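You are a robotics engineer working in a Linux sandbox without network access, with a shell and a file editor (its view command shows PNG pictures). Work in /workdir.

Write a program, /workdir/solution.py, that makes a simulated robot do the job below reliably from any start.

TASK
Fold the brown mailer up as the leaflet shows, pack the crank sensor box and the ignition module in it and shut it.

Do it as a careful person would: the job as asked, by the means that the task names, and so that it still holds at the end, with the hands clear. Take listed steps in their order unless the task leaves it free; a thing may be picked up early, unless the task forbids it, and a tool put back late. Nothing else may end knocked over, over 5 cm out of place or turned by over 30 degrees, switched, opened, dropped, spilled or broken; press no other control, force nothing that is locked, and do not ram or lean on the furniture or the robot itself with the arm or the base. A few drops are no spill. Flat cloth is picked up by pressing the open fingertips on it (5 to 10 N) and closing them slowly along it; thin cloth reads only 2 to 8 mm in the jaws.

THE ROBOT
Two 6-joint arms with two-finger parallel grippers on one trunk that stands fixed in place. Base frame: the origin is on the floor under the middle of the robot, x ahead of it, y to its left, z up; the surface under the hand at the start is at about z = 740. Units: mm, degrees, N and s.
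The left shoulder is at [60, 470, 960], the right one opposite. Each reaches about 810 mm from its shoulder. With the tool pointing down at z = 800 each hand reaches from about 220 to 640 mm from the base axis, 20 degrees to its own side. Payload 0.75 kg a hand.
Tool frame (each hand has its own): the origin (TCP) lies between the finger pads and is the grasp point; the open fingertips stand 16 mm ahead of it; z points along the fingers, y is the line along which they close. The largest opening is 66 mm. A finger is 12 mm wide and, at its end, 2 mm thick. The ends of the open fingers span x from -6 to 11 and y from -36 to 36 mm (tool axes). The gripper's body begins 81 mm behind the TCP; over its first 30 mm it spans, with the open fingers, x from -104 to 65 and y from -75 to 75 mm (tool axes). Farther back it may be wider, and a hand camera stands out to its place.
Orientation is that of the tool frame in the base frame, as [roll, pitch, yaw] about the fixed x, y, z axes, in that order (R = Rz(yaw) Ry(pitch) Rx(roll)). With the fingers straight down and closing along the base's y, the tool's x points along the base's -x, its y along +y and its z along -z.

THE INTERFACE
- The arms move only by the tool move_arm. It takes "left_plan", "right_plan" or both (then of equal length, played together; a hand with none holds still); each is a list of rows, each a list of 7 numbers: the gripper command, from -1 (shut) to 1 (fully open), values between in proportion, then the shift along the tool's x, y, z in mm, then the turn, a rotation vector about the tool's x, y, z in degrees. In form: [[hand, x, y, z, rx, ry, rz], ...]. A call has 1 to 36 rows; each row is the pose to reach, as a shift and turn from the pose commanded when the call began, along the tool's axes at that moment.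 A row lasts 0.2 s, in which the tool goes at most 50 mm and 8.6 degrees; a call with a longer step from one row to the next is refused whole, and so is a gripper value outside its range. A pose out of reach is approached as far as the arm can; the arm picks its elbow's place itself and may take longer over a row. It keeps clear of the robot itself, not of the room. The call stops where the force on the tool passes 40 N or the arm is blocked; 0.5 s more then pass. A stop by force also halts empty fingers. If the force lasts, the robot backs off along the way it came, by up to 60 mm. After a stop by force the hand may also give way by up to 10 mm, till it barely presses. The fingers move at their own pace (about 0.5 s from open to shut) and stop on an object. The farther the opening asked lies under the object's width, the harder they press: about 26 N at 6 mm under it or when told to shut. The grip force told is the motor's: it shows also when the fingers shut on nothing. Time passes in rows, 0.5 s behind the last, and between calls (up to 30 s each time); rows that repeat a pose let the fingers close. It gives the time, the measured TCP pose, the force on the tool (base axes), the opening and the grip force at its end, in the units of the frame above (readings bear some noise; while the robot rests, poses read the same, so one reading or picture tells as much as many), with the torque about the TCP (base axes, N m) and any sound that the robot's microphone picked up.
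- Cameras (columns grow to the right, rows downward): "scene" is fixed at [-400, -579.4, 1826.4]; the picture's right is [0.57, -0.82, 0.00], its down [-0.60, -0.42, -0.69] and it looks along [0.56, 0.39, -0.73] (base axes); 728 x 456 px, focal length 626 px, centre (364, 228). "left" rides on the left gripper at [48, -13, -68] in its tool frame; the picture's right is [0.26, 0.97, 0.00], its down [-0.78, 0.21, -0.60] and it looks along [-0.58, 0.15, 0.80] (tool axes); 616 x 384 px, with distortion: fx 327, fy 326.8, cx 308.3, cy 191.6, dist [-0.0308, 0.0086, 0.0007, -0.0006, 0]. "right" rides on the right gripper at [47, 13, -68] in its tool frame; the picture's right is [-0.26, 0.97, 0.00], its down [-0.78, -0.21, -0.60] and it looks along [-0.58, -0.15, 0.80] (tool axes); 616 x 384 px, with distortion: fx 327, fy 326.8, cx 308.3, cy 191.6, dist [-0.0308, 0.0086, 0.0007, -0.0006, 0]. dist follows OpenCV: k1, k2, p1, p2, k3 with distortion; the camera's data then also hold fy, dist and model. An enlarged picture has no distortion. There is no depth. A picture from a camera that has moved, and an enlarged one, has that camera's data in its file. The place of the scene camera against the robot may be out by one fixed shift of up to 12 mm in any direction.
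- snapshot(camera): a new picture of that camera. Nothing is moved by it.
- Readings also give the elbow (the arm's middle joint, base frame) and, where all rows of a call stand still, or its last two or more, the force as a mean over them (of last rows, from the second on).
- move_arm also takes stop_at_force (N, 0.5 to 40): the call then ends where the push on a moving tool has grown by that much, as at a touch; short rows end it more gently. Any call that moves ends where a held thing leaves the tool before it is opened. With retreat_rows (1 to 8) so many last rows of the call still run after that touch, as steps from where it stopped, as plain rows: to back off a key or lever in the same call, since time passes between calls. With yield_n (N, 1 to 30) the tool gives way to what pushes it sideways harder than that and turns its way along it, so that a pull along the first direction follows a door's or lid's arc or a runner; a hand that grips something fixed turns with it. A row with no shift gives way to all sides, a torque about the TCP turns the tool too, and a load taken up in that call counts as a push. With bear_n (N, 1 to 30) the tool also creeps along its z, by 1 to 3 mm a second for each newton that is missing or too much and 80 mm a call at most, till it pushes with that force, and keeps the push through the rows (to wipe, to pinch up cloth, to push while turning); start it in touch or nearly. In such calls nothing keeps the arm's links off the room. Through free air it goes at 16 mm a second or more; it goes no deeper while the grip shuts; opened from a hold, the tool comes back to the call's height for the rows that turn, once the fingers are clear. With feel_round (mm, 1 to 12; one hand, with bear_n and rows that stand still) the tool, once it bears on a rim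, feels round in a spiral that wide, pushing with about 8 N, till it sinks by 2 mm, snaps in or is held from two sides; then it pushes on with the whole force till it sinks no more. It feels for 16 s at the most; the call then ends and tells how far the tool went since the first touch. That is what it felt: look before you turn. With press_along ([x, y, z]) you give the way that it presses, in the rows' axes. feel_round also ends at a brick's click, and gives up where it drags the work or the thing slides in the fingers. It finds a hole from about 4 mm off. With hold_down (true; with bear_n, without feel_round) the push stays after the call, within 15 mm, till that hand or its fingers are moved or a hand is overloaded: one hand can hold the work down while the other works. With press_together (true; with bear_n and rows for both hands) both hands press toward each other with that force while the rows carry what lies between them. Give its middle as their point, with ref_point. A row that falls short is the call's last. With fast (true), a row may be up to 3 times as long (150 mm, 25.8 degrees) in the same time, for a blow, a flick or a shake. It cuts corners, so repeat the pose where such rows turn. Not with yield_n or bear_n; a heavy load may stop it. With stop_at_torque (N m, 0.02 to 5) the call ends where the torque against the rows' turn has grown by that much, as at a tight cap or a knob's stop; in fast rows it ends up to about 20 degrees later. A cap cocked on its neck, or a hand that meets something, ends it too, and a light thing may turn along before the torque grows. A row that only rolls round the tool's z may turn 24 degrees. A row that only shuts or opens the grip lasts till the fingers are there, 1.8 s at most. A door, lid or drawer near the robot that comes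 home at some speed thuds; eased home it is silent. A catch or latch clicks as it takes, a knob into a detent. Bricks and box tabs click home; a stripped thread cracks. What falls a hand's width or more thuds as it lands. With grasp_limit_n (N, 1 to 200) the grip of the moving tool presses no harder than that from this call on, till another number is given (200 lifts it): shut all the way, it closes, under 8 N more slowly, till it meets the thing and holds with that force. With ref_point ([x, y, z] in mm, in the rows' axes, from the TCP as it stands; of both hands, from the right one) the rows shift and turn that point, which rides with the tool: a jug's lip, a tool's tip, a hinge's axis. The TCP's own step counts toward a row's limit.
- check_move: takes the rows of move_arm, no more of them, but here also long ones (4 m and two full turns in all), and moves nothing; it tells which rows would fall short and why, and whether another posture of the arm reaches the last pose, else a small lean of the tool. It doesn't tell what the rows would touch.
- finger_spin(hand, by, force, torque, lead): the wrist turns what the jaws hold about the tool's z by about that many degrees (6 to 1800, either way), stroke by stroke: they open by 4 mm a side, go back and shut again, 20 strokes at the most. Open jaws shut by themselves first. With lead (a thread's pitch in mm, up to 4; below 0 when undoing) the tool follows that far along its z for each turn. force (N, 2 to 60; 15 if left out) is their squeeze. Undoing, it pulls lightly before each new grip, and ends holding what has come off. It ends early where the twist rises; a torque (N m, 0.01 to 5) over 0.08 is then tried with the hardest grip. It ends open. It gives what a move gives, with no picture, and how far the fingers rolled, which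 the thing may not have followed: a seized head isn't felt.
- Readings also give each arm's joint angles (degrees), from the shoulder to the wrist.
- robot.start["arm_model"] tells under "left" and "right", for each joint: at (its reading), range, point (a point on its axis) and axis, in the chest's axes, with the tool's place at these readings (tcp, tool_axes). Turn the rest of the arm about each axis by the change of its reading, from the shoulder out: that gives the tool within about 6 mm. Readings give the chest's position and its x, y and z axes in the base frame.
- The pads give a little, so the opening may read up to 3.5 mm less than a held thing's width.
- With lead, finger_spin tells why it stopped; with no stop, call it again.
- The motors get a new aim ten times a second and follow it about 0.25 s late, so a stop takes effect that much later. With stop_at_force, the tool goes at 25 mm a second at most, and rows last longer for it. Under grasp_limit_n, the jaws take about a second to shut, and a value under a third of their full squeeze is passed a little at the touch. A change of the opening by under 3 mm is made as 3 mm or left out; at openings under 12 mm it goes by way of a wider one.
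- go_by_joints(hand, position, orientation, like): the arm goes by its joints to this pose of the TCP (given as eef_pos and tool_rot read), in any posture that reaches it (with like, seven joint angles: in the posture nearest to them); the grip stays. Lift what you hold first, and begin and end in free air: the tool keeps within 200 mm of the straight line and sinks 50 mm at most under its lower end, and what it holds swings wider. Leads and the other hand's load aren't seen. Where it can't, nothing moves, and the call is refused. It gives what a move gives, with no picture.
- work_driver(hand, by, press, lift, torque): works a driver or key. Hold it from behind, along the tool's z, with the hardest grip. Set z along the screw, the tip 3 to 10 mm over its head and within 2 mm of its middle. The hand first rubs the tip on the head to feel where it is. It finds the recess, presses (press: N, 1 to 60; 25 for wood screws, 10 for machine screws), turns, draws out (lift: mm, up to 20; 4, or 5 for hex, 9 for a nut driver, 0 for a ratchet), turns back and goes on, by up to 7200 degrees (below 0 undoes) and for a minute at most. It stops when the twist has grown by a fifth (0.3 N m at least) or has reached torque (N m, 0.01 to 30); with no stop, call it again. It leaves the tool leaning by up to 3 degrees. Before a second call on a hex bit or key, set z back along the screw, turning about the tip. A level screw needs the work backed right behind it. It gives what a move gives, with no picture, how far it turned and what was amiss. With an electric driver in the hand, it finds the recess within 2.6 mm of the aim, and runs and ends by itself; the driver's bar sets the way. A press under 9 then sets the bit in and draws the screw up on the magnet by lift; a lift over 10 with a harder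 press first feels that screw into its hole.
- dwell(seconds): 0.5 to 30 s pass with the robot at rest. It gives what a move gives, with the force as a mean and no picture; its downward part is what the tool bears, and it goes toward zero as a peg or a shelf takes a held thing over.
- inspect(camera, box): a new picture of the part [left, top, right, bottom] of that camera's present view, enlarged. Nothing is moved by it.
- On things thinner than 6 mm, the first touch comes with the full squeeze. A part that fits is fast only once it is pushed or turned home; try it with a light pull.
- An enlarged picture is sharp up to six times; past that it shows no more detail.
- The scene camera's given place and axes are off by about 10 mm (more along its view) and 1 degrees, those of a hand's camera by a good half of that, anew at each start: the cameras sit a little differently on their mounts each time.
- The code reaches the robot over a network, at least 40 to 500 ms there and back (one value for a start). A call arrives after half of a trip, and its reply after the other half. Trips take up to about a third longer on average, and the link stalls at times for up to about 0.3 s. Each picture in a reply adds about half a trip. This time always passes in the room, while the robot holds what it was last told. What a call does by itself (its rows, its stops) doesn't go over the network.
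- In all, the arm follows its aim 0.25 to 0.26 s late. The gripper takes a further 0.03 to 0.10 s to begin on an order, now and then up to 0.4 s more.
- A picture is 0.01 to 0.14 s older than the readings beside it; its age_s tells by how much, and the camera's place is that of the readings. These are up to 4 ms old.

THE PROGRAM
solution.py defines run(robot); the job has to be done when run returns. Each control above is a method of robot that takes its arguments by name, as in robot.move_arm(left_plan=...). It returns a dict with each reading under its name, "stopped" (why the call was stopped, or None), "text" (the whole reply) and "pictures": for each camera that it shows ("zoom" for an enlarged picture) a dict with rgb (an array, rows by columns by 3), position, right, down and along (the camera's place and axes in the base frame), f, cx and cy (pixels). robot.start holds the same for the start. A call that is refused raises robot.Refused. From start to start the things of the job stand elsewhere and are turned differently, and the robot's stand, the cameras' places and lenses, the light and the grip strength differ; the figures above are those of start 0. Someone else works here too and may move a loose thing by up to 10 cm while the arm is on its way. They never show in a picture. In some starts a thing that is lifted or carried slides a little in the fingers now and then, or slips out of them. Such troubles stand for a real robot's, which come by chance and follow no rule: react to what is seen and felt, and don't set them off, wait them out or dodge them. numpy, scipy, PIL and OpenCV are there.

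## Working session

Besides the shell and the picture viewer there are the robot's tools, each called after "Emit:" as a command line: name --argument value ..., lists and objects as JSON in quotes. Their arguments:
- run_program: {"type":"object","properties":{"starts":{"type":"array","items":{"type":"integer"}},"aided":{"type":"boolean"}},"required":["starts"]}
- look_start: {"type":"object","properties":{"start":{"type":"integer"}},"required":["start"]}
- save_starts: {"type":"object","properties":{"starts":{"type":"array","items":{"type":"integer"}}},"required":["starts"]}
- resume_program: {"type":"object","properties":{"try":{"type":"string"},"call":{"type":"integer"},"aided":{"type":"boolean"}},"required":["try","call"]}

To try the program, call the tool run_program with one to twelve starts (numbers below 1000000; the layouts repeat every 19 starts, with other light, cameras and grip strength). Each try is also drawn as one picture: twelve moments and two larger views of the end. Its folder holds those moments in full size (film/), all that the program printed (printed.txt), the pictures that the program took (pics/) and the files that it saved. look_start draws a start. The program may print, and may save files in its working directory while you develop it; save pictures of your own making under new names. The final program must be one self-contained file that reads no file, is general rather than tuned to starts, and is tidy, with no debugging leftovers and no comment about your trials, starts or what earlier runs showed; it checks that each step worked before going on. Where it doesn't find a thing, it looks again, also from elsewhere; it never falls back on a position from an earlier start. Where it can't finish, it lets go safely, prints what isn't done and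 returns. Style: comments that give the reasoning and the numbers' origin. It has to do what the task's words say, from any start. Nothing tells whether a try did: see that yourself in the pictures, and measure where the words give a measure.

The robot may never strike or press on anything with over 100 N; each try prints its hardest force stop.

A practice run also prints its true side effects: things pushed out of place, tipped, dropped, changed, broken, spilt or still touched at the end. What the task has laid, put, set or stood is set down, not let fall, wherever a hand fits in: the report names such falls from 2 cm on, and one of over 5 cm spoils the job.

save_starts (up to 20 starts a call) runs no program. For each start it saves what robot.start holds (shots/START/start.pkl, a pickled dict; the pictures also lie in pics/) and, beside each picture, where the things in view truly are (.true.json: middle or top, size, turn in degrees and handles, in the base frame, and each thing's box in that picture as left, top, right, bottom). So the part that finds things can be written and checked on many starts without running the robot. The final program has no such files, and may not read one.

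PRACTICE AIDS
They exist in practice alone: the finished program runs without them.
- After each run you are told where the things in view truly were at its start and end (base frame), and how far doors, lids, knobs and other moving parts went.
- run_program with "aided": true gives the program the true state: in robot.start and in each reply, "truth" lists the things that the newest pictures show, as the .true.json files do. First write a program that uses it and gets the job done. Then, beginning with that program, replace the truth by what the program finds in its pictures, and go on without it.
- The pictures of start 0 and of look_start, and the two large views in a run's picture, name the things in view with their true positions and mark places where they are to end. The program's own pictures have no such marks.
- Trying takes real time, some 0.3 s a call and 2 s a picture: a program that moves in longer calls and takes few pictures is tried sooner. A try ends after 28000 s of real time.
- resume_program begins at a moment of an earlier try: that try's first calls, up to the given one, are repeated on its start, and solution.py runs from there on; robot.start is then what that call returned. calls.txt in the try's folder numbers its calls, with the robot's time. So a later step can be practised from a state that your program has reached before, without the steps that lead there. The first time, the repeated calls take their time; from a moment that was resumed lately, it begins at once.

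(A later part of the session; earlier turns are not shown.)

```bash
cd /workdir && cat src/g_items.py src/h_run.py src/c_mailer.py
```

```text
# ------------------------------------------------------------------------------------------- goods

class Item(NamedTuple):
    name: str
    side: int
    size: np.ndarray
    squeeze: float  # N: enough to lift it, and no more
    channel: str  # the View's image in which it stands out
    face: tuple  # its top as rectangles (from x, to x, from y, to y) with their values there, against the table's
    plug: bool = False


ITEMS = (Item("ignition module", 1, vec(80, 48, 17), 16, "shade",  # black body, white label, two lines, grey plug
              ((-39.5, 20, -22, 22, -0.7), (-34.5, 14.5, -14.5, 14.5, 0.45), (-32, 13, -10, -4.5, 0),
               (-30, 10, 1.5, 7, 0), (21, 39, -16, 16, 0.3)), plug=True),
         Item("crank sensor box", -1, vec(90, 48, 18), 12, "tan",  # blue, with a grey band and white letters
              ((-45, 45, -24, 24, -0.65), (-41, 41, -3, 21, -0.1), (-34, 34, -15, -5, -0.35))))
GRIP_HEIGHT = 6.0  # of the fingertips over the item's underside
SURE_MATCH, FAIR_MATCH = 0.6, 0.48  # the items correlate by 0.5 to 0.85, other things by up to 0.5
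CARRIES = 5  # tries, since an item may slip out more than once


def plug_contrast(view, height, place):
    """How much lighter and bluer it is where the module's plug would be than beside it: 0.2 or more if the
    plug is there, and under 0.07 at the module's other end."""
    points = vec(*((x, y, 0) for y in (-8, 8, -22, 22) for x in (26, 30, 34))) @ rz(place[2]).T
    pixels = view.project(view.camera(), points + vec(*place[:2], TABLE + height))
    on, beside = sample(view.shade - 2 * view.tan, pixels).reshape(2, -1)
    return np.clip(np.median(on) - np.median(beside), 0, 0.4) if view.free(pixels).all() else 0.12


def match_item(view, item, centre, reach, base, cell, yaws):
    """Place and correlation of the best match of an item's top, with its underside `base` over the table."""
    def local_contrast(image, known):
        mean, share = (cv2.GaussianBlur(np.float32(part), (0, 0), 12 / cell) for part in (image * known, known))
        return np.clip(image - mean / (share + 1e-3), -0.5, 0.5) * known

    half = 60.0
    x, y = np.meshgrid(*[np.arange(-half, half + cell / 2, cell)] * 2, indexing="ij")
    face = np.zeros_like(x)
    for x0, x1, y0, y1, value in item.face:
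        depths = np.minimum((x - x0, y - y0), (x1 - x, y1 - y))
        face += np.clip(depths / cell + 0.5, 0, 1).prod(0) * (value - face)
    area = np.float32((np.abs(x) < item.size[0] / 2 + 6) & (np.abs(y) < item.size[1] / 2 + 6))
    stencil = np.float32(local_contrast(face, np.ones_like(face)) * area)
    pixels = view.from_above(centre, half + cell * round(reach / cell), cell, base + item.size[2])
    evidence = local_contrast(sample(getattr(view, item.channel), pixels), view.free(pixels))
    found, score = best_match(evidence, stencil / norm(stencil), cell, yaws, area)
    return found + vec(*centre[:2], 0), score


def match_closely(view, item, place, base):
    """Refine a rough place, trying the item both ways round: its two ends are much alike."""
    def merit(match):
        return match[1] + (0.3 * plug_contrast(view, base + item.size[2], match[0]) if item.plug else 0)

    return max((match_item(view, item, place, 30, base, 1, place[2] + turn + np.arange(-5, 6)) for turn in (0, 180)),
               key=merit)


def find_item(view, item, centre, reach, base=0.0):
    """An item's most likely x, y and yaw in the base frame, within `reach` of `centre`, and the correlation."""
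    place, score = match_item(view, item, centre, reach, base, 2.5, np.arange(0, 360, 6))
    place, score = match_closely(view, item, place, base)
    dev_item(view, item, centre, reach, base, place, score)  #DEV
    return place, score


def search(arm, item):
    """Look over this hand's part of the table for an item. Glare can hide it from any one direction."""
    found = []
    for x, y, heading in ((270, 330, 0), (270, 180, 0), (270, 470, 0), (380, 260, -20), (380, 420, 20), (300, 200, -60)):
        pose = arm.rig.mailer.to_local(Pose(vec(x, arm.side * y, TABLE + 300), aim(arm.side * heading, 100)))
        if arm.reaches(pose):
            arm.jump(pose)
            found.append(find_item(arm.look(), item, vec(430, arm.side * y), 260))
            if found[-1][1] > SURE_MATCH:
                break
    place, score = max(found, key=lambda match: match[1])
    if score < FAIR_MATCH:
        raise Failed(f"the {item.name} was not found")
    return place


def grasp_for(arm, place, pitch=90, spin=0):
    """The grasp across an item at that place, of the two that there are."""
    options = []
    for turn in (0, 180):
        pose = Pose(vec(*place[:2], TABLE + GRIP_HEIGHT), aim(place[2] + turn, pitch, spin), OPEN)
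        joints = arm.joints_for(pose), arm.joints_for(pose.moved(110 * UP))
        if all(q is not None for q in joints):
            # The wrist cannot roll through 180 degrees, so start near the roll with which the item is put down.
            options.append((abs(joints[0][5] + 0.65 * spin), turn, pose))
    if not options:
        raise Blocked("the item is out of reach as it lies")
    return arm.rig.mailer.to_local(min(options)[2])


def holds(arm, item):
    return arm.goal.gap == 0 and abs(arm.gap - item.size[1]) < 7


def check_held(arm, item):
    if not holds(arm, item):
        raise Blocked(f"the {item.name} is not in the hand")


def pick_up(arm, item, place, pitch=90, spin=0):
    """Take an item and lift it a little. It may be moved while the hand is on its way, so the hand looks
    twice more as it comes down."""
    def look_again(aimed):
        seen, score = find_item(arm.look(), item, aimed, 120)
        if score < FAIR_MATCH:
            raise Blocked(f"the {item.name} has gone")
        return seen, norm(seen[:2] - aimed[:2]) < 12 and abs(wrap(seen[2] - aimed[2], 180)) < 10

    for _ in range(TRIES):
        grasp = grasp_for(arm, place, pitch, spin)
        arm.jump(grasp.moved(110 * UP))
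        arm.go(grasp.moved(45 * UP + ramp(pitch, (76, 90), (20, 40)) * grasp.rot[:, 0]))  # to see both its ends
        place, unmoved = look_again(place)
        if unmoved:
            grasp = grasp_for(arm, place, pitch, spin)
            arm.go(grasp.moved(20 * UP))
            arm.settle()
            place, unmoved = look_again(place)
        if unmoved:
            arm.go(grasp, step=10)
            arm.grip(0, hold=5, grasp_limit_n=item.squeeze)
            arm.shift(12 * UP, step=4)
            check_held(arm, item)
            return
        arm.go(grasp.moved(110 * UP))
    raise Blocked(f"the {item.name} keeps moving")


def set_down(arm, item, pose):
    arm.go(pose.moved(10 * UP), step=12)
    check_held(arm, item)
    arm.settle()
    arm.go(pose.moved(-UP), step=4, hold=1)
    arm.grip(min(arm.gap + 8, OPEN), grasp_limit_n=200)
    arm.shift(80 * UP)


def rise_empty(arm, item):
    """Get the hand up and open. An item that is still in it goes back to where it was taken."""
    if holds(arm, item):
        arm.retrace()
    arm.go(Pose(vec(*arm.aimed.tip[:2], 110)))
    arm.grip(OPEN, hold=1, grasp_limit_n=200)


def put_aside(arm, item):
    """Carry an item out of the hands' way, so low that it comes to no harm if it slips."""
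    outline = arm.rig.mailer.outline()
    spot = vec(535, arm.side * 362, arm.side * 15)  # the grippers' bodies come down to the table nearer than this
    while norm(outline[:, :2] - spot[:2], axis=1).min() < 65:
        spot[1] += arm.side * 10
    place = search(arm, item)
    for _ in range(CARRIES):
        if norm(place[:2] - spot[:2]) < 15 and abs(wrap(place[2] - spot[2], 180)) < 20:
            return
        try:
            pick_up(arm, item, place)
            set_down(arm, item, grasp_for(arm, spot)._replace(gap=0))
        except Blocked as trouble:
            dev_note("BLOCKED", trouble)  #DEV
            print("Trying again:", trouble)
        rise_empty(arm, item)
        place = search(arm, item)
    raise Failed(f"the {item.name} could not be put aside")


def seat_in_hand(arm, item):
    """How far the item's middle is from the fingertips, in the mailer's axes: it may have slid in the grip."""
    mailer, view = arm.rig.mailer, arm.look()
    tip = mailer.to_base(arm.actual).tip
    place, score = match_closely(view, item, vec(*tip[:2], mailer.place[2]), tip[2] - TABLE - GRIP_HEIGHT)
    dev_item(view, item, tip, 20, tip[2] - TABLE - GRIP_HEIGHT, place, score)  #DEV
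    return mailer.axes.T @ vec(*(place[:2] - tip[:2]), 0) if score > FAIR_MATCH else ZERO


def lies_clear(mailer, item, place):
    """Whether an item lies in its half of the floor, clear of where the tuck flap and the wing come down."""
    corners = vec(*((x, y, 0) for x in SIDES for y in SIDES)) * item.size / 2 @ rz(place[2]).T
    x, y, _ = ((corners + vec(*place[:2], 0) - mailer.origin) @ mailer.axes).T
    dev_note("   lies", x.min().round(), x.max().round(), y.min().round(), y.max().round())  #DEV
    return x.min() > -49 and (item.side * y).mean() > 20 and (item.side * y).max() < 79


def pack(arm, item):
    """Lay an item into its half of the mailer; if it does not come to lie well, move it there."""
    mailer, side = arm.rig.mailer, arm.side
    berth = Pose(vec(2, side * 29, CARD + GRIP_HEIGHT), aim(0, 76, 180))  # so the gripper's body clears the lid
    place, inside = None, False
    for _ in range(CARRIES):
        try:
            pick_up(arm, item, place if inside else search(arm, item), 76, 180)
            if not inside:
                arm.go(Pose(vec(-40, side * 175, 20), berth.rot))
                check_held(arm, item)
                survey(arm.other)
                arm.go(Pose(vec(-40, side * 165, 92)), Pose(vec(-25, side * 29, 92)), berth.moved(76 * UP))
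                check_held(arm, item)
            set_down(arm, item, berth.moved(-seat_in_hand(arm, item)))
        except Blocked as trouble:
            dev_note("BLOCKED", trouble)  #DEV
            print("Trying again:", trouble)
        rise_empty(arm, item)
        if abs(arm.aimed.tip[1]) < 150:
            arm.go(Pose(vec(-50, side * 60, 150)))
        arm.jump(lookout(arm))
        survey(arm.other)  # the near wall hides this half from this hand's camera
        place, score = find_item(arm.other.look(), item, mailer.origin, 75, CARD)
        inside = score > FAIR_MATCH
        if inside and lies_clear(mailer, item, place):
            return
    raise Failed(f"the {item.name} could not be packed")


# ----------------------------------------------------------------------------------------- the job

def work(arm, task, hold, step, hoped, done):
    """Do a step while the other hand holds the card, until a look shows that it is `done`. `hoped` gives
    the angles that the panels concerned usually take."""
    holder, mailer = arm.other, arm.rig.mailer
    for _ in range(TRIES):
        if done(mailer.angles):
            return
        dev_step(arm.rig, task, _)  #DEV
        try:
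            let_go(arm)
            if holder.hold is not hold:
                let_go(holder)
                holder.hold = hold
                hold(holder)
                if survey(arm) > 8:
                    raise Blocked("the mailer has moved under the holding hand")
            step(arm)
        except Blocked as trouble:
            dev_note("BLOCKED", trouble)  #DEV
            arm.retrace()
            let_go(holder)
        if survey(arm, hoped) > 8:
            let_go(holder)
    if not done(mailer.angles):
        raise Failed(f"could not {task}")


def bend(arm, task, hold, step, hoped, least):
    """A step that is done when the first of its panels is folded by at `least` so many degrees."""
    work(arm, task, hold, step, hoped, lambda angles: angles[next(iter(hoped))] >= least)


def move_mailer(rig, place):
    for arm in rig.arms.values():
        let_go(arm)
    survey(rig.left)
    for _ in range(TRIES):
        if rig.mailer.distance(place) < 12:
            return
        dev_step(rig, "slide", _)  #DEV
        slide_mailer(rig, place)
        survey(rig.left)
    if rig.mailer.distance(place) > 25:
        raise Failed("the blank could not be moved")


def clear_table(rig):
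    for item in ITEMS:
        arm = rig.arms[item.side]
        dev_step(rig, "park " + item.name, 0)  #DEV
        put_aside(arm, item)
        stand_aside(arm)


def crease_walls(rig):
    right, wing = rig.right, ("wing", -1)
    move_mailer(rig, vec(np.clip(rig.room - 280, 315, 345), 0, 0))
    bend(right, "lift the wing", hold_lid, lift_wing, {wing: 17}, 5)
    bend(right, "crease the front wall", hold_front_wall, crease_front_wall, {"front": 25, wing: 20}, 17)
    bend(right, "raise the back wall", hold_floor_edge, raise_back_wall, {"back": 54, "lid": 1, wing: 20}, 35)


def fold_walls(rig):
    right, wing = rig.right, ("wing", -1)
    move_mailer(rig, vec(np.clip(rig.room - 180, 397, 410), 0, 0))
    for wall, step in (("back", fold_back_wall), ("front", fold_front_wall)):
        hoped = {wall: 88, (wall + " ear", 1): -15, (wall + " ear", -1): -15}
        bend(right, f"fold the {wall} wall", hold_side_panel, step, hoped, 80)
    work(right, "flatten the wing", hold_side_panel, flatten_wing, {wing: 0}, lambda angles: angles[wing] < 8)


def fold_ears(rig):
    ends = (("front", -1), ("back", 1))
    for arm in (rig.right, rig.left):
        for wall, end in ends:
            bend(arm, f"fold the {arm.name} {wall} ear", hold_side_panel, partial(fold_ear, end=end),
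                 {(wall + " ear", arm.side): 90, wall: 87}, 78)
    for wall, end in ends:
        bend(rig.left, f"set the {wall} wall upright", hold_side_panel, partial(nudge_wall, end=end), {wall: 88}, 84)


def fold_side(arm, hold_for_roll):
    strips = [(name, arm.side) for name in ("outer", "top", "inner")]

    def curled(angles):  # a finger needs 8 mm under the free edge
        return vec(63, 6.6, 60.4) @ np.sin(np.radians(np.cumsum([angles[strip] for strip in strips]))) > 8

    def locked(angles):  # had the tabs come out again, the wall would have fallen back to some 55 degrees
        return strips[2] in arm.rig.mailer.locked and angles[strips[0]] > 75

    work(arm, f"curl the {arm.name} side", hold_floor, curl_side, dict(zip(strips, (5, 3, 3))), curled)
    bend(arm, f"raise the {arm.name} side", hold_floor, raise_side, dict(zip(strips, (52, 18, 15))), 35)
    work(arm, f"roll in the {arm.name} side", hold_for_roll, roll_side, dict(zip(strips, (90, 86, 94))), locked)
    arm.rig.mailer.lock({strips[0]: 90})


def fold_sides(rig):
    fold_side(rig.right, hold_side_panel)
    fold_side(rig.left, hold_near_wall)


def pack_items(rig):
    for arm in rig.arms.values():
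        let_go(arm)
    for item in ITEMS:
        dev_step(rig, "pack " + item.name, 0)  #DEV
        pack(rig.arms[item.side], item)


def fold_flaps(rig):
    bend(rig.left, "fold the tuck flap", hold_far_wall, fold_tuck, {"tuck": 64, "lid": 1}, 52)
    for arm in (rig.left, rig.right):
        bend(arm, f"fold the {arm.name} wing", hold_far_wall, fold_wing, {("wing", arm.side): 87, "lid": 1}, 82)


def shut(rig):
    let_go(rig.left)
    bend(rig.right, "tip the lid", None, tip_lid, {"lid": 24, "tuck": 64}, 12)
    bend(rig.right, "shut the lid", back_up, shut_lid, {"lid": 90, "tuck": 88}, 76)
    let_go(rig.left)
    survey(rig.right, {"lid": 91})
    bend(rig.right, "press the lid home", None, press_lid, {"lid": 91}, 85)


def clear_hands(rig):
    for arm in rig.arms.values():
        try:
            let_go(arm)
            if arm.aimed.tip[2] < 120:
                arm.go(Pose(push=ZERO), Pose(vec(*arm.aimed.tip[:2], 120)))
        except Failed as failure:
            print(f"The {arm.name} hand may not be clear:", failure)


STAGES = ((calibrate, "measure the blank"), (clear_table, "put the goods aside"), (crease_walls, "crease the walls"),
          (fold_walls, "fold the front and back wall"), (fold_ears, "fold the ears"),
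          (fold_sides, "roll in the side walls"), (pack_items, "pack the goods"),
          (fold_flaps, "fold the tuck flap and the wings"), (shut, "shut the lid"))


def run(robot):
    rig = Rig(robot)
    for number, (stage, _) in enumerate(STAGES):
        if dev_skip(rig, stage):  #DEV
            continue  #DEV
        try:
            stage(rig)
        except Failed as failure:
            print(f"Stopped: {failure}. Not done:", ", ".join(name for _, name in STAGES[number:]))
            dev_note("FAILED", failure)  #DEV
            break
    else:
        print("The mailer is folded, packed and shut.")
    clear_hands(rig)
    dev_end(rig)  #DEV


# ------------------------------------------------------------------------------------- the mailer
# Its cut was measured in calibrated pictures of the flat blank. Corners are (x, y) while it lies flat.

CARD = 3.0  # thickness
PRESSED_CARD = 2.5  # the height read where a fingertip pad presses on it with 12 N
FRONT_HINGE, BACK_HINGE = vec(-54, 0, 1.5), vec(54, 0, 1.5)
EAR_HINGE_Y, WING_HINGE_Y, SIDE_HINGE_Y = 89.8, 82.0, 93.3
RIM = 64.5  # height of the creases along the top of the walls
LID_HINGE, LID_LENGTH = vec(54, 0, RIM), 104.6


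class Panel(NamedTuple):
    parent: object
    hinge: np.ndarray  # a point on its crease
    out: np.ndarray  # from the crease toward its free edge
    corners: np.ndarray


def cut_panels():
    def mirrored(half):
        return half + [(x, -y) for x, y in half[::-1]]

    def panel(parent, hinge, out, corners, scale=(1, 1)):
        return Panel(parent, hinge, out, np.array(corners, float) * scale)

    panels = {
        "floor": panel(None, ZERO, X, mirrored([(-54, 93.3), (54, 93.3)])),
        "front": panel("floor", -54 * X, -X, mirrored([(-54, 89.8), (-117, 89.8), (-117, 10), (-110, 7), (-107, 1)])),
        "back": panel("floor", 54 * X, X, mirrored([(54, 89.8), (117, 89.8)])),
        "lid": panel("back", 117 * X, X, mirrored([(117, 82), (221.6, 82)])),
        "tuck": panel("lid", 221.6 * X, X, mirrored([(221.6, 77.5), (259, 77.5), (268, 75), (275, 68), (277.6, 59)]))}
    ear = [(57, 89.8), (115.3, 89.8), (114, 115), (100, 139), (61, 139), (57, 135)]
    wing = [(120, 82), (214, 82), (197, 135.5), (165, 135.5), (147, 123), (132, 109), (124, 97)]
    outer = [(-55.4, 93.3), (55.4, 93.3), (55.4, 156.3), (-55.4, 156.3)]
    top = [(-51.5, 156.3), (51.5, 156.3), (51.5, 162.9), (-51.5, 162.9)]
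    inner = [(51.5, 162.9), (48.7, 223.3), (39, 223.3), (36.5, 226.5), (20, 226.5), (17.5, 223.3)]
    inner += [(-x, y) for x, y in inner[::-1]]
    for side in SIDES:
        out = side * Y
        panels["front ear", side] = panel("front", EAR_HINGE_Y * out, out, ear, (-1, side))
        panels["back ear", side] = panel("back", EAR_HINGE_Y * out, out, ear, (1, side))
        panels["wing", side] = panel("lid", WING_HINGE_Y * out, out, wing, (1, side))
        panels["outer", side] = panel("floor", SIDE_HINGE_Y * out, out, outer, (1, side))
        panels["top", side] = panel(("outer", side), 156.3 * out, out, top, (1, side))
        panels["inner", side] = panel(("top", side), 162.9 * out, out, inner, (1, side))
    return panels


PANELS = cut_panels()


def map_panels():
    cells = np.full((600, 600), -1, np.int8)
    for index, panel in enumerate(PANELS.values()):
        cv2.fillPoly(cells, [np.int32(np.round(panel.corners[:, ::-1] + 300))], index)
    return cells


PANEL_MAP = map_panels()


def panel_at(points):
    """The number of the panel at each point of the flat blank; -1 beside it."""
    cells = np.int32(np.clip(points + 300.5, 0, 599))
    return PANEL_MAP[cells[..., 0], cells[..., 1]]


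class Edges(NamedTuple):
    """Samples along all panels' edges in the flat blank."""
    points: np.ndarray
    normals: np.ndarray  # outward
    panels: np.ndarray
    creases: np.ndarray  # the panel whose crease a sample lies on; -1 on a cut


def sample_edges(spacing=4.0):
    names, samples = list(PANELS), []
    for index, (name, panel) in enumerate(PANELS.items()):
        turning = np.sign(cv2.contourArea(panel.corners.astype(np.float32), True))
        for a, b in zip(panel.corners, np.roll(panel.corners, -1, 0)):
            length = norm(b - a)
            along = vec(*(b - a), 0) / length
            normal, count = turning * np.cross(along, UP), int((length - 4) / spacing)
            for i in range(count):  # corners are rounded: keep 2 mm off them
                point = vec(*a, 0) + along * (2 + (i + 0.5) / count * (length - 4))
                beyond = int(panel_at(point + 3 * normal))
                joined = beyond >= 0 and (names[beyond] == panel.parent or PANELS[names[beyond]].parent == name)
                samples.append((point, normal, index, max(index, beyond) if joined else -1))
    return Edges(*map(np.array, zip(*samples)))


EDGES = sample_edges()
ON_OUTLINE = panel_at(EDGES.points + 4 * EDGES.normals) < 0
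OUTLINE = EDGES.points[ON_OUTLINE] + CARD * UP, EDGES.normals[ON_OUTLINE]


class Mailer:
    """Where the mailer stands, and how far each panel is folded."""

    def __init__(self):
        self.place = vec(0, 0, 0)  # x, y and yaw in the base frame
        self.angles = dict.fromkeys(PANELS, 0.0)
        self.locked = set()  # panels that can no longer turn

    def lock(self, angles):
        self.angles.update(angles)
        self.locked.update(angles)

    @property
    def origin(self):
        return vec(*self.place[:2], TABLE)

    @property
    def axes(self):
        return rz(self.place[2])

    def state(self, changed=()):
        """The place and all angles in one vector, with some angles changed."""
        return vec(*self.place, *{**self.angles, **dict(changed)}.values())

    def distance(self, place):
        """How far the corners of its floor are from where they would be at another place, at most."""
        return norm(self.place[:2] - place[:2]) + 108 * abs(np.radians(self.place[2] - place[2]))

    def outline(self):
        """Points round the blank as it lies flat, in the base frame."""
        return self.origin + OUTLINE[0] @ self.axes.T

    def to_base(self, pose):
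        tip, rot, gap, push = pose
        axes = self.axes
        return Pose(None if tip is None else self.origin + axes @ tip, None if rot is None else axes @ rot, gap,
                    None if push is None else axes @ push)

    def to_local(self, pose):
        back = self.axes.T
        return Pose(back @ (pose.tip - self.origin), back @ pose.rot, pose.gap,
                    None if pose.push is None else back @ pose.push)
```

```bash
cd /workdir && cat src/d_vision.py src/e_survey.py
```

```text
# ------------------------------------------------------------------------------------------ vision

def camera_pose(picture):
    axes = np.column_stack([picture["right"], picture["down"], picture["along"]])
    return vec(*picture["position"]), Rotation.from_matrix(axes).as_matrix()


TAN = 0.15  # red over blue, relative to the brightness: 0 on the table, about 0.3 on card, in shade too
DARK = 50  # the arms are darker than this

FINGER = ((16, (-1.6, 8.3), (0, 1.6)), (-52, (-27, 30), (6, 31)))  # sections: z, and x and y from the jaw's face


class View:
    """A picture from a hand camera, with the joint angles at which it was taken."""

    def __init__(self, arm, picture):
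        self.arm, self.lens, self.gap = arm, picture, arm.gap
        position, axes = camera_pose(picture)
        rot = axes @ arm.mount[1].T
        self.q = arm.read_joints((position - rot @ arm.mount[0], rot))
        self.rgb = cv2.GaussianBlur(picture["rgb"] / arm.cast, (0, 0), 0.7)
        self.light = self.rgb.mean(2)
        self.tan = (self.rgb[..., 0] - self.rgb[..., 2]) / (self.light + 20)
        self.tan += ramp(self.light, (210, 240), (0, 0.16))  # overexposed card loses that much of its colour
        self.shade = np.log(self.light + 10)
        self.fingers = self.cover_fingers()
        arms = self.fingers | (self.light < DARK) & (self.tan < 0.35)
        self.card = np.where(arms, 0.0, np.sign(self.tan - TAN))  # 1 on card, -1 off it, 0 where that is hidden
        dev_view(self)  #DEV

    def cover_fingers(self):
        """Where the hand's own fingers are in the picture, with a margin."""
        tcp, rot = chain(self.arm.side, self.q + self.arm.errors[:6])[:2]
        cover = np.zeros(self.light.shape, np.uint8)
        for jaw in SIDES:
            corners = [(x, jaw * (self.gap / 2 + y), z) for z, xs, ys in FINGER for x in xs for y in ys]
            pixels = self.project(self.camera(), tcp + vec(*corners) @ rot.T)
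            cv2.fillConvexPoly(cover, cv2.convexHull(np.int32(pixels)), 1)
        return cv2.dilate(cover, np.ones((13, 13))) > 0

    def camera(self, errors=None):
        """The camera's place and axes in the base frame, with the arm's errors taken out."""
        errors = self.arm.errors if errors is None else errors
        tcp, rot = chain(self.arm.side, self.q + errors[:6])[:2]
        return tcp + rot @ (self.arm.mount[0] + errors[6:9]), rot @ from_rotvec(errors[9:]) @ self.arm.mount[1]

    def project(self, camera, points):
        local = (points - camera[0]) @ camera[1]
        depth = np.maximum(local[..., 2], 5)
        x, y = local[..., 0] / depth, local[..., 1] / depth
        k1, k2, p1, p2, _ = self.lens["dist"]
        r2 = np.minimum(x * x + y * y, 3)
        scale = 1 + k1 * r2 + k2 * r2 * r2
        x, y = (x * scale + 2 * p1 * x * y + p2 * (r2 + 2 * x * x), y * scale + p1 * (r2 + 2 * y * y) + 2 * p2 * x * y)
        return np.stack([self.lens["cx"] + self.lens["f"] * x, self.lens["cy"] + self.lens["fy"] * y], -1)

    def shows(self, pixels):
        return np.all((pixels > 1) & (pixels < vec(*self.light.shape[::-1]) - 1), -1)

    def free(self, pixels):
        return self.shows(pixels) & (sample(np.float32(self.fingers), pixels) == 0)

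    def edge_normals(self, camera, points, along, outward):
        """Pixels of edge points, and unit vectors across the edges that point outward in the picture."""
        pixels = self.project(camera, points)
        tangent = self.project(camera, points + along) - pixels
        across = tangent[:, ::-1] * vec(1, -1) / (norm(tangent, axis=1)[:, None] + 1e-9)
        return pixels, across * np.sign(((self.project(camera, points + outward) - pixels) * across).sum(1))[:, None]

    def from_above(self, centre, half, cell, height):
        """The pixel of each cell in a level square grid round `centre`; rows run along x."""
        offsets = np.arange(-half, half + cell / 2, cell)
        x, y = np.meshgrid(centre[0] + offsets, centre[1] + offsets, indexing="ij")
        return self.project(self.camera(), np.stack([x, y, np.full_like(x, TABLE + height)], -1))


def sample(image, pixels):
    """The image's values between its pixels; 0 outside it."""
    return map_coordinates(image, [pixels[..., 1] - 0.5, pixels[..., 0] - 0.5], order=1)


def balance_white(arm):
    """The cameras' colour casts differ by as much as card does from the table, so take the table as grey."""
    view = arm.look()
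    pixels = view.from_above(arm.rig.mailer.origin, 280, 8, 0)
    x, y = np.int32(pixels[view.shows(pixels) & (sample(view.light, pixels) > DARK + 10)]).T
    bluest = view.tan[y, x] < np.percentile(view.tan[y, x], 40)  # the blank covers about half of this area
    grey = view.rgb[y, x][bluest].mean(0)
    arm.cast = arm.cast * grey / grey.mean()


def best_match(evidence, stencil, cell, yaws, area=None):
    """Shift from the grid's middle, yaw and score of the best fit of a stencil turned about its middle. With
    the `area` that the stencil covers, the score is relative to the strength of the evidence there."""
    def slid(image, over, yaw):
        middle = (over.shape[0] - 1) / 2
        turned = cv2.warpAffine(over, cv2.getRotationMatrix2D((middle, middle), float(yaw), 1), over.shape)
        return cv2.matchTemplate(np.float32(image), turned, cv2.TM_CCORR)

    best = (-np.inf,)
    for yaw in yaws:
        scores = slid(evidence, stencil, yaw)
        if area is not None:
            scores /= np.sqrt(slid(evidence ** 2 + 0.08 ** 2, area, yaw))  # the table's own mottle is that strong
        peak = np.unravel_index(scores.argmax(), scores.shape)
        best = max(best, (float(scores[peak]), *((vec(*peak) - (vec(*scores.shape) - 1) / 2) * cell), yaw))
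    return vec(*best[1:]), best[0]


def spot_blank(view, centre, reach, yaws):
    """Rough place of the flat blank and the share of it that is seen: card inside its outline, none round it."""
    cell, radius = 4.0, 312.0
    inside = np.zeros((int(2 * radius / cell) + 1,) * 2, np.uint8)
    for panel in PANELS.values():
        cv2.fillPoly(inside, [np.int32(np.round((panel.corners[:, ::-1] + radius) / cell))], 1)
    stencil = np.float32(2.0 * inside - cv2.dilate(inside, np.ones((15, 15))))
    pixels = view.from_above(centre, radius + reach, cell, CARD)
    found, score = best_match(sample(view.card, pixels), stencil, cell, yaws)
    return found + vec(*centre[:2], 0), score / np.abs(stencil).sum()


def fit_blank(view, place):
    """The camera's pose relative to the flat blank from the blank's outline, and the weights of its six
    numbers; None if too little of the outline is seen."""
    points, normals = OUTLINE
    position, axes = view.camera()
    back = rz(-place[2])
    first = camera = back @ (position - vec(*place[:2], TABLE)), back @ axes
    for reach in (25, 15, 8, 5, 3, 3):  # pixels searched across the edge
        pixels, across = view.edge_normals(camera, points, np.cross(normals, UP), normals)
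        steps = np.arange(-reach - 3, reach + 3.1, 0.5)
        line = pixels[:, None] + steps[None, :, None] * across[:, None]
        tan, light, shown = sample(view.tan, line), sample(view.light, line), view.shows(line)
        card_ends = (shown[:, :-12] & shown[:, 12:] & (tan[:, :-12] > TAN) & (tan[:, 12:] < tan[:, :-12] - 0.08)
                     & (light[:, :-12] > 90) & (light[:, 12:] > 45))
        drop = light[:, 4:-8] - light[:, 8:-4]
        offsets, strength = strongest(drop, steps[6:-6], card_ends)
        good = strength > 8
        if good.sum() < 40:
            return None
        seen = (pixels + offsets[:, None] * across)[good]

        def miss(change):
            moved = camera[0] + change[:3], from_rotvec(change[3:]) @ camera[1]
            return ((view.project(moved, points[good]) - seen) * across[good]).sum(1)

        for _ in range(4):
            drift = np.r_[camera[0] - first[0], to_rotvec(camera[1] @ first[1].T)]
            spread = vec(15, 15, 15, 5, 5, 5) / (3 if reach > 5 else 1)
            change, weights, misses = robust_step(miss, drift, spread, max(0.5, reach / 5))
            camera = camera[0] + change[:3], from_rotvec(change[3:]) @ camera[1]
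    if np.sum(np.abs(misses) < 1) < max(40, 0.7 * len(misses)):
        return None
    # Neighbouring edge points err alike, and the gears have play: trust the fit less than its points suggest.
    doubt = 20 * np.linalg.inv(weights) + np.diag(vec(0.5, 0.5, 0.5, 0.1, 0.1, 0.1) ** 2)
    dev_flat(view, camera, seen, misses)  #DEV
    return camera, np.linalg.cholesky(np.linalg.inv(doubt)).T


def strongest(response, steps, allowed=True):
    """Along each row: the place of the strongest allowed response, near ones preferred, and its strength."""
    rows, allowed = np.arange(len(response)), np.broadcast_to(allowed, response.shape)
    peak = np.argmax(response * allowed * (1 - 0.3 * np.abs(steps) / steps[-1]), 1)
    inner = np.clip(peak, 1, len(steps) - 2)
    before, at, after = (response[rows, inner + k] for k in (-1, 0, 1))
    between = np.clip(0.5 * (before - after) / np.minimum(before - 2 * at + after, -1e-6), -1, 1)
    return steps[peak] + between * (steps[1] - steps[0]), at * allowed[rows, peak] * (peak == inner)


def robust_step(miss, drift, spread, noise):
    """One Gauss-Newton step that plays down outliers. The unknowns stand `drift` off their expected values,
    which are good to `spread`. Gives the step, the unknowns' weight matrix and the misses."""
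    misses = miss(np.zeros(len(drift)))
    slopes = np.column_stack([(miss(0.01 * unit) - misses) / 0.01 for unit in np.eye(len(drift))])
    trust = 1 / (noise ** 2 + misses ** 2)
    weights = slopes.T @ (slopes * trust[:, None]) + np.diag(spread ** -2.0)
    return -np.linalg.solve(weights, slopes.T @ (trust * misses) + drift / spread ** 2), weights, misses


def adjust(rig, sightings, touches):
    """Find both arms' errors and the blank's place from sightings of it and from the joint angles at which
    fingertips touched it. Gives the worst disagreement of a sighting, in standard deviations."""
    expected = np.repeat(vec(3, 3, 5, 0.8), 3)  # sizes of the errors, from the robot's description

    def misses(unknown):
        errors = {1: unknown[3:15], -1: unknown[15:]}
        back, result = rz(-unknown[2]), [errors[side] / expected for side in SIDES]
        for view, (seen, weights) in sightings:
            position, axes = view.camera(errors[view.arm.side])
            result.append(weights @ np.r_[back @ (position - vec(*unknown[:2], TABLE)) - seen[0],
                                          to_rotvec(back @ axes @ seen[1].T)])
        for side, q in touches:
            tcp, rot = chain(side, q + errors[side][:6])[:2]
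            result.append([((tcp + rot @ TIP)[2] - TABLE - PRESSED_CARD) / 0.3])
        return np.concatenate(result)

    fit = least_squares(misses, np.r_[rig.mailer.place, rig.left.errors, rig.right.errors], method="lm")
    rig.mailer.place, rig.left.errors, rig.right.errors = np.split(fit.x, (3, 15))
    return norm(fit.fun[24:24 + 6 * len(sightings)].reshape(-1, 6), axis=1).max()


# ------------------------------------------------------------------------------------- calibration

SIGHT = vec(-0.33, 0, 0.94)  # tool axes: through the jaws, in the part of the picture that they leave free
# Heading, pitch, spin and distance of the left hand's views; the right hand's are mirrored. They were picked
# so that together they pin down all six joint offsets.
CALIBRATION_VIEWS = ((-90, 90, 0, 380), (-10, 60, 0, 320), (10, 50, 90, 300), (-20, 50, -150, 320),
                     (-110, 60, 30, 240), (-110, 60, -60, 280), (-100, 30, -150, 300), (-110, 30, 150, 260))


def stand_aside(arm):
    arm.jump(arm.rig.mailer.to_local(Pose(vec(300, arm.side * 430, TABLE + 250), aim(0, 90))))


def viewpoint(arm, target, heading, pitch, spin, distance):
    """The pose from which the camera sees a point of the base frame."""
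    rot = aim(arm.side * heading, pitch, arm.side * spin)
    return arm.rig.mailer.to_local(Pose(target + rot @ (TIP - arm.mount[0] - distance * SIGHT), rot))


def sight_blank(view, reach, yaws):
    """The flat blank's rough place in this view, and the fine fit; None if it is not there."""
    mailer = view.arm.rig.mailer
    place, share = spot_blank(view, mailer.place, reach, yaws)
    fit = fit_blank(view, place) if share > 0.25 else None
    return fit and (place, fit)


def touch_blank(arm):
    """The joint angles at which the fingertips stand on the card: pictures leave the height least certain."""
    spot = drag_way(arm, ZERO, 0)[0]
    bear_down(arm, 12, spot.moved(70 * UP)._replace(gap=0), spot)
    q = arm.read_joints()
    arm.go(Pose(push=ZERO), spot.moved(70 * UP)._replace(gap=OPEN))
    return q


def calibrate(rig):
    """The readings are off by several degrees, which is some 20 mm at the fingertips. The blank, with its
    known outline, serves as a calibration plate for both arms at once."""
    mailer = rig.mailer
    mailer.place = vec(320, 0, 0)  # the middle of the space that both arms reach
    for arm in rig.arms.values():
        stand_aside(arm)
    for arm in rig.arms.values():
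        arm.jump(viewpoint(arm, mailer.origin + vec(30, arm.side * 150, 0), *CALIBRATION_VIEWS[0]))
        balance_white(arm)
        stand_aside(arm)
    for _ in range(TRIES):
        sightings, touches = [], []
        for arm in rig.arms.values():
            for angles in CALIBRATION_VIEWS:
                pose = viewpoint(arm, mailer.origin + vec(30, arm.side * 30, 0), *angles)
                if not arm.reaches(pose):
                    continue
                arm.jump(pose)
                view = arm.look()
                search = (60, mailer.place[2] + np.arange(-9, 10, 3)) if sightings else (240, np.arange(-60, 61, 3))
                found = sight_blank(view, *search)
                if found:
                    if not sightings:
                        mailer.place = found[0]
                    sightings.append((view, found[1]))
                    adjust(rig, sightings, touches)
            if sum(view.arm is arm for view, _ in sightings) >= len(CALIBRATION_VIEWS) - 2:
                touches.append((arm.side, touch_blank(arm)))
            stand_aside(arm)
        if len(touches) == 2 and adjust(rig, sightings, touches) < 8:  # else the blank was moved meanwhile
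            rig.room = mailer.outline()[:, 0].max()
            dev_calibrated(rig, adjust(rig, sightings, touches))  #DEV
            return
    raise Failed("the flat blank could not be measured")


# ------------------------------------------------------------------------------ following the folds
# The hinged model is fitted to the edges in a picture. Its state is the place, then each panel's angle.

def panel_frames(state):
    """For each panel, the rotation and shift that take its flat points into the base frame."""
    frames = {"floor": (rz(state[2]), vec(*state[:2], TABLE + CARD / 2))}
    for (name, panel), angle in zip(PANELS.items(), state[3:]):
        if panel.parent:
            rot, shift = frames[panel.parent]
            fold = from_rotvec(vec(panel.out[1], -panel.out[0], 0) * angle)
            frames[name] = rot @ fold, shift + rot @ (panel.hinge - fold @ panel.hinge)
    return map(np.array, zip(*frames.values()))


def edge_points(state):
    rots, shifts = panel_frames(state)
    return np.einsum("nij,nj->ni", rots[EDGES.panels], EDGES.points) + shifts[EDGES.panels]


def first_hit(state, eye, points):
    """How far behind each point the ray from the eye through it first meets a panel."""
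    rots, shifts = panel_frames(state)
    ranges = norm(points - eye, axis=1)
    starts = np.einsum("pji,pj->pi", rots, eye - shifts)[:, None]
    rays = (points - eye) / ranges[:, None] @ rots
    far = -starts[..., 2] / np.where(np.abs(rays[..., 2]) < 1e-6, 1e-6, rays[..., 2])
    hit = panel_at(starts[..., :2] + far[..., None] * rays[..., :2]) == np.arange(len(PANELS))[:, None]
    return np.where(hit & (far > 0), far, np.inf).min(0) - ranges


class Contours:
    """The samples of the panels' edges that face a camera and stand out against something farther away."""

    def __init__(self, view, state):
        self.view, camera = view, view.camera()
        points, rots = edge_points(state), next(panel_frames(state))[EDGES.panels]
        out, face, rays = np.einsum("nij,nj->ni", rots, EDGES.normals), rots[..., 2], points - camera[0]
        along = np.cross(out, face)
        aside = np.cross(along, rays)
        aside *= (np.sign((aside * out).sum(1)) / (norm(aside, axis=1) + 1e-9))[:, None]
        behind = first_hit(state, camera[0], points + 3.5 * aside)
        keep = ((first_hit(state, camera[0], points - 2 * aside) > -8) & (behind > 10) & (rays @ camera[1][:, 2] > 30)
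                & ((EDGES.creases < 0) | (np.abs(state[3:][EDGES.creases]) > 45)))
        self.indices, self.points, self.aside = np.flatnonzero(keep), points[keep], aside[keep]
        self.on_card = np.isfinite(behind[keep])
        self.pixels, self.across = view.edge_normals(camera, self.points, along[keep], self.aside)
        # The card's two faces end this many pixels off its middle plane; a cut that is turned away shows one.
        ends = view.project(camera, self.points + CARD / 2 * face[keep])
        self.outer = np.abs(((ends - self.pixels) * self.across).sum(1))
        self.inner = self.outer * np.sign((out * rays).sum(1))[keep]

    def evidence(self, steps):
        """How much the picture looks like an edge of card at `steps` pixels across each sample, from 0 to 1;
        -0.5 where the card is missing, and NaN where an arm hides it."""
        view = self.view

        def at(offsets):
            return self.pixels[:, None] + (steps + offsets[:, None])[..., None] * self.across[:, None]

        def contrast(offsets):
            before, after = at(offsets - 0.8), at(offsets + 0.8)
            shade, tan = (sample(image, before) - sample(image, after) for image in (view.shade, view.tan))
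            return np.hypot(shade, 2 * tan)

        strength = (contrast(self.inner) + contrast(self.outer)) / 2
        inside, outside = sample(view.card, at(self.inner - 2.2)), sample(view.card, at(self.outer + 2.2))
        likeness = strength / (strength + 0.15) * np.where((outside > 0) == self.on_card[:, None], 1, 0.6)
        return np.where((inside == 0) | (outside == 0), np.nan, np.where(inside > 0, likeness, -0.5))


def agreement(view, state, slack=1):
    """What the samples in sight say for a state, with edges allowed `slack` pixels off, and their number."""
    evidence = Contours(view, state).evidence(np.arange(-slack, slack + 0.1))
    clear = ~np.isnan(evidence).all(1)
    return (np.nanmax(evidence[clear], 1) - 0.35).sum(), clear.sum()


def scan_place(view, state, reach, turn):
    """The state with the place that best has card just inside its silhouette and none just outside."""
    edges = Contours(view, state)
    probes = np.vstack([edges.points - 5 * edges.aside, (edges.points + 5 * edges.aside)[~edges.on_card]])[::2]
    signs = np.r_[np.ones(len(edges.points)), -np.ones((~edges.on_card).sum())][::2]
    middle, offsets = vec(*state[:2], 0), np.arange(-reach, reach + 1, 6)
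    shifts = np.array([(x, y, 0) for x in offsets for y in offsets])
    best = (-np.inf,)
    for yaw in np.arange(-turn, turn + 1, 4):
        turned = middle + (probes - middle) @ rz(yaw).T
        scores = sample(view.card, view.project(view.camera(), turned + shifts[:, None])) @ signs
        best = max(best, (scores.max(), *shifts[scores.argmax(), :2], yaw))
    return np.r_[state[:3] + best[1:], state[3:]]


def scan_angle(view, state, index, angles):
    options = [np.r_[state[:index], angle, state[index + 1:]] for angle in angles]
    return max(options, key=lambda option: agreement(view, option, 2)[0] - 0.02 * abs(option[index] - state[index]))


def refine(view, state, spread):
    """Pull the model onto the edges near it; `spread` tells how far each number of the state may be off."""
    camera, first = view.camera(), state
    for reach in (6, 4, 2.5, 2):  # pixels searched across the edge
        edges, steps = Contours(view, state), np.arange(-reach, reach + 0.1, 0.5)
        offsets, strength = strongest(np.nan_to_num(edges.evidence(steps)), steps)
        good = strength > 0.4
        across = edges.across[good]
        seen = edges.pixels[good] + offsets[good, None] * across

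        def miss(change):
            return ((view.project(camera, edge_points(state + change)[edges.indices[good]]) - seen) * across).sum(1)

        for _ in range(2):
            state = state + robust_step(miss, state - first, spread, max(0.8, reach / 3))[0]
    return state


def fit_mailer(view, hoped):
    """The state that the picture shows, and how well it does so. `hoped` gives the angles of the panels
    that were worked on if all went well; the others have stayed nearly as they were."""
    mailer = view.arm.rig.mailer
    hoped = {name: angle for name, angle in hoped.items() if name not in mailer.locked}
    before, after = mailer.state(), mailer.state(hoped)
    loose = [3 + list(PANELS).index(name) for name in hoped]
    still = [abs(angle) < 0.1 or name in mailer.locked for name, angle in mailer.angles.items()]  # untouched, or held
    spread = np.r_[6, 6, 2, np.where(still, 0.01, 2)]
    is_loose = np.isin(np.arange(len(before)), loose)

    def fit_from(state):
        state = refine(view, state, np.where(is_loose, 0.01, spread))
        for index in loose:
            low, high = sorted((before[index], after[index]))
            state = scan_angle(view, state, index, np.arange(low - 16, high + 17, 4))
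        state = refine(view, state, np.where(is_loose, 5, spread))
        return *agreement(view, state), state

    starts = [after, before] if hoped else [before]
    best = max(map(fit_from, starts), key=lambda fit: fit[0])
    if best[0] < 0.17 * (best[1] + 25):  # poor: it may have been moved, by up to 10 cm
        best = max(best, *(fit_from(scan_place(view, state, 114, 32)) for state in starts), key=lambda fit: fit[0])
    return best[2], best[0] / (best[1] + 25)


def lookout(arm, heading=-90, height=210):
    """Where a free hand waits: clear of the lid and the other hand, with the mailer in view between its fingers."""
    angles = arm.rig.mailer.angles
    pitch = 76 if angles["inner", arm.side] > 60 else 84
    if angles["lid"] > 75:  # only a low view tells a lid that is home from one that is nearly so
        pitch, height = 44, height - 105
    return Pose(vec(-10, arm.side * 215, height), aim(heading * arm.side, pitch))


def survey(arm, hoped=()):
    """Measure the mailer's place and angles, and tell how far its corners have moved."""
    mailer = arm.rig.mailer
    before = mailer.place
    for heading, height in ((-90, 210), (-90, 270), (-70, 230), (-105, 250)):
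        pose = lookout(arm, heading, height)
        if not arm.reaches(pose):
            continue
        arm.jump(pose)
        if arm.gap < OPEN - 3:
            arm.grip(OPEN, hold=1)
        view = arm.look()
        state, quality = fit_mailer(view, dict(hoped))
        dev_survey(view, hoped, state, quality)  #DEV
        if quality > 0.1:  # true fits reach 0.2 to 0.3, false ones stay near 0
            aimed, mailer.place, mailer.angles = mailer.place, state[:3], dict(zip(PANELS, state[3:]))
            if mailer.distance(aimed) < 25:  # else look once more, from the proper place
                return mailer.distance(before)
    raise Failed("the mailer could not be made out")
```

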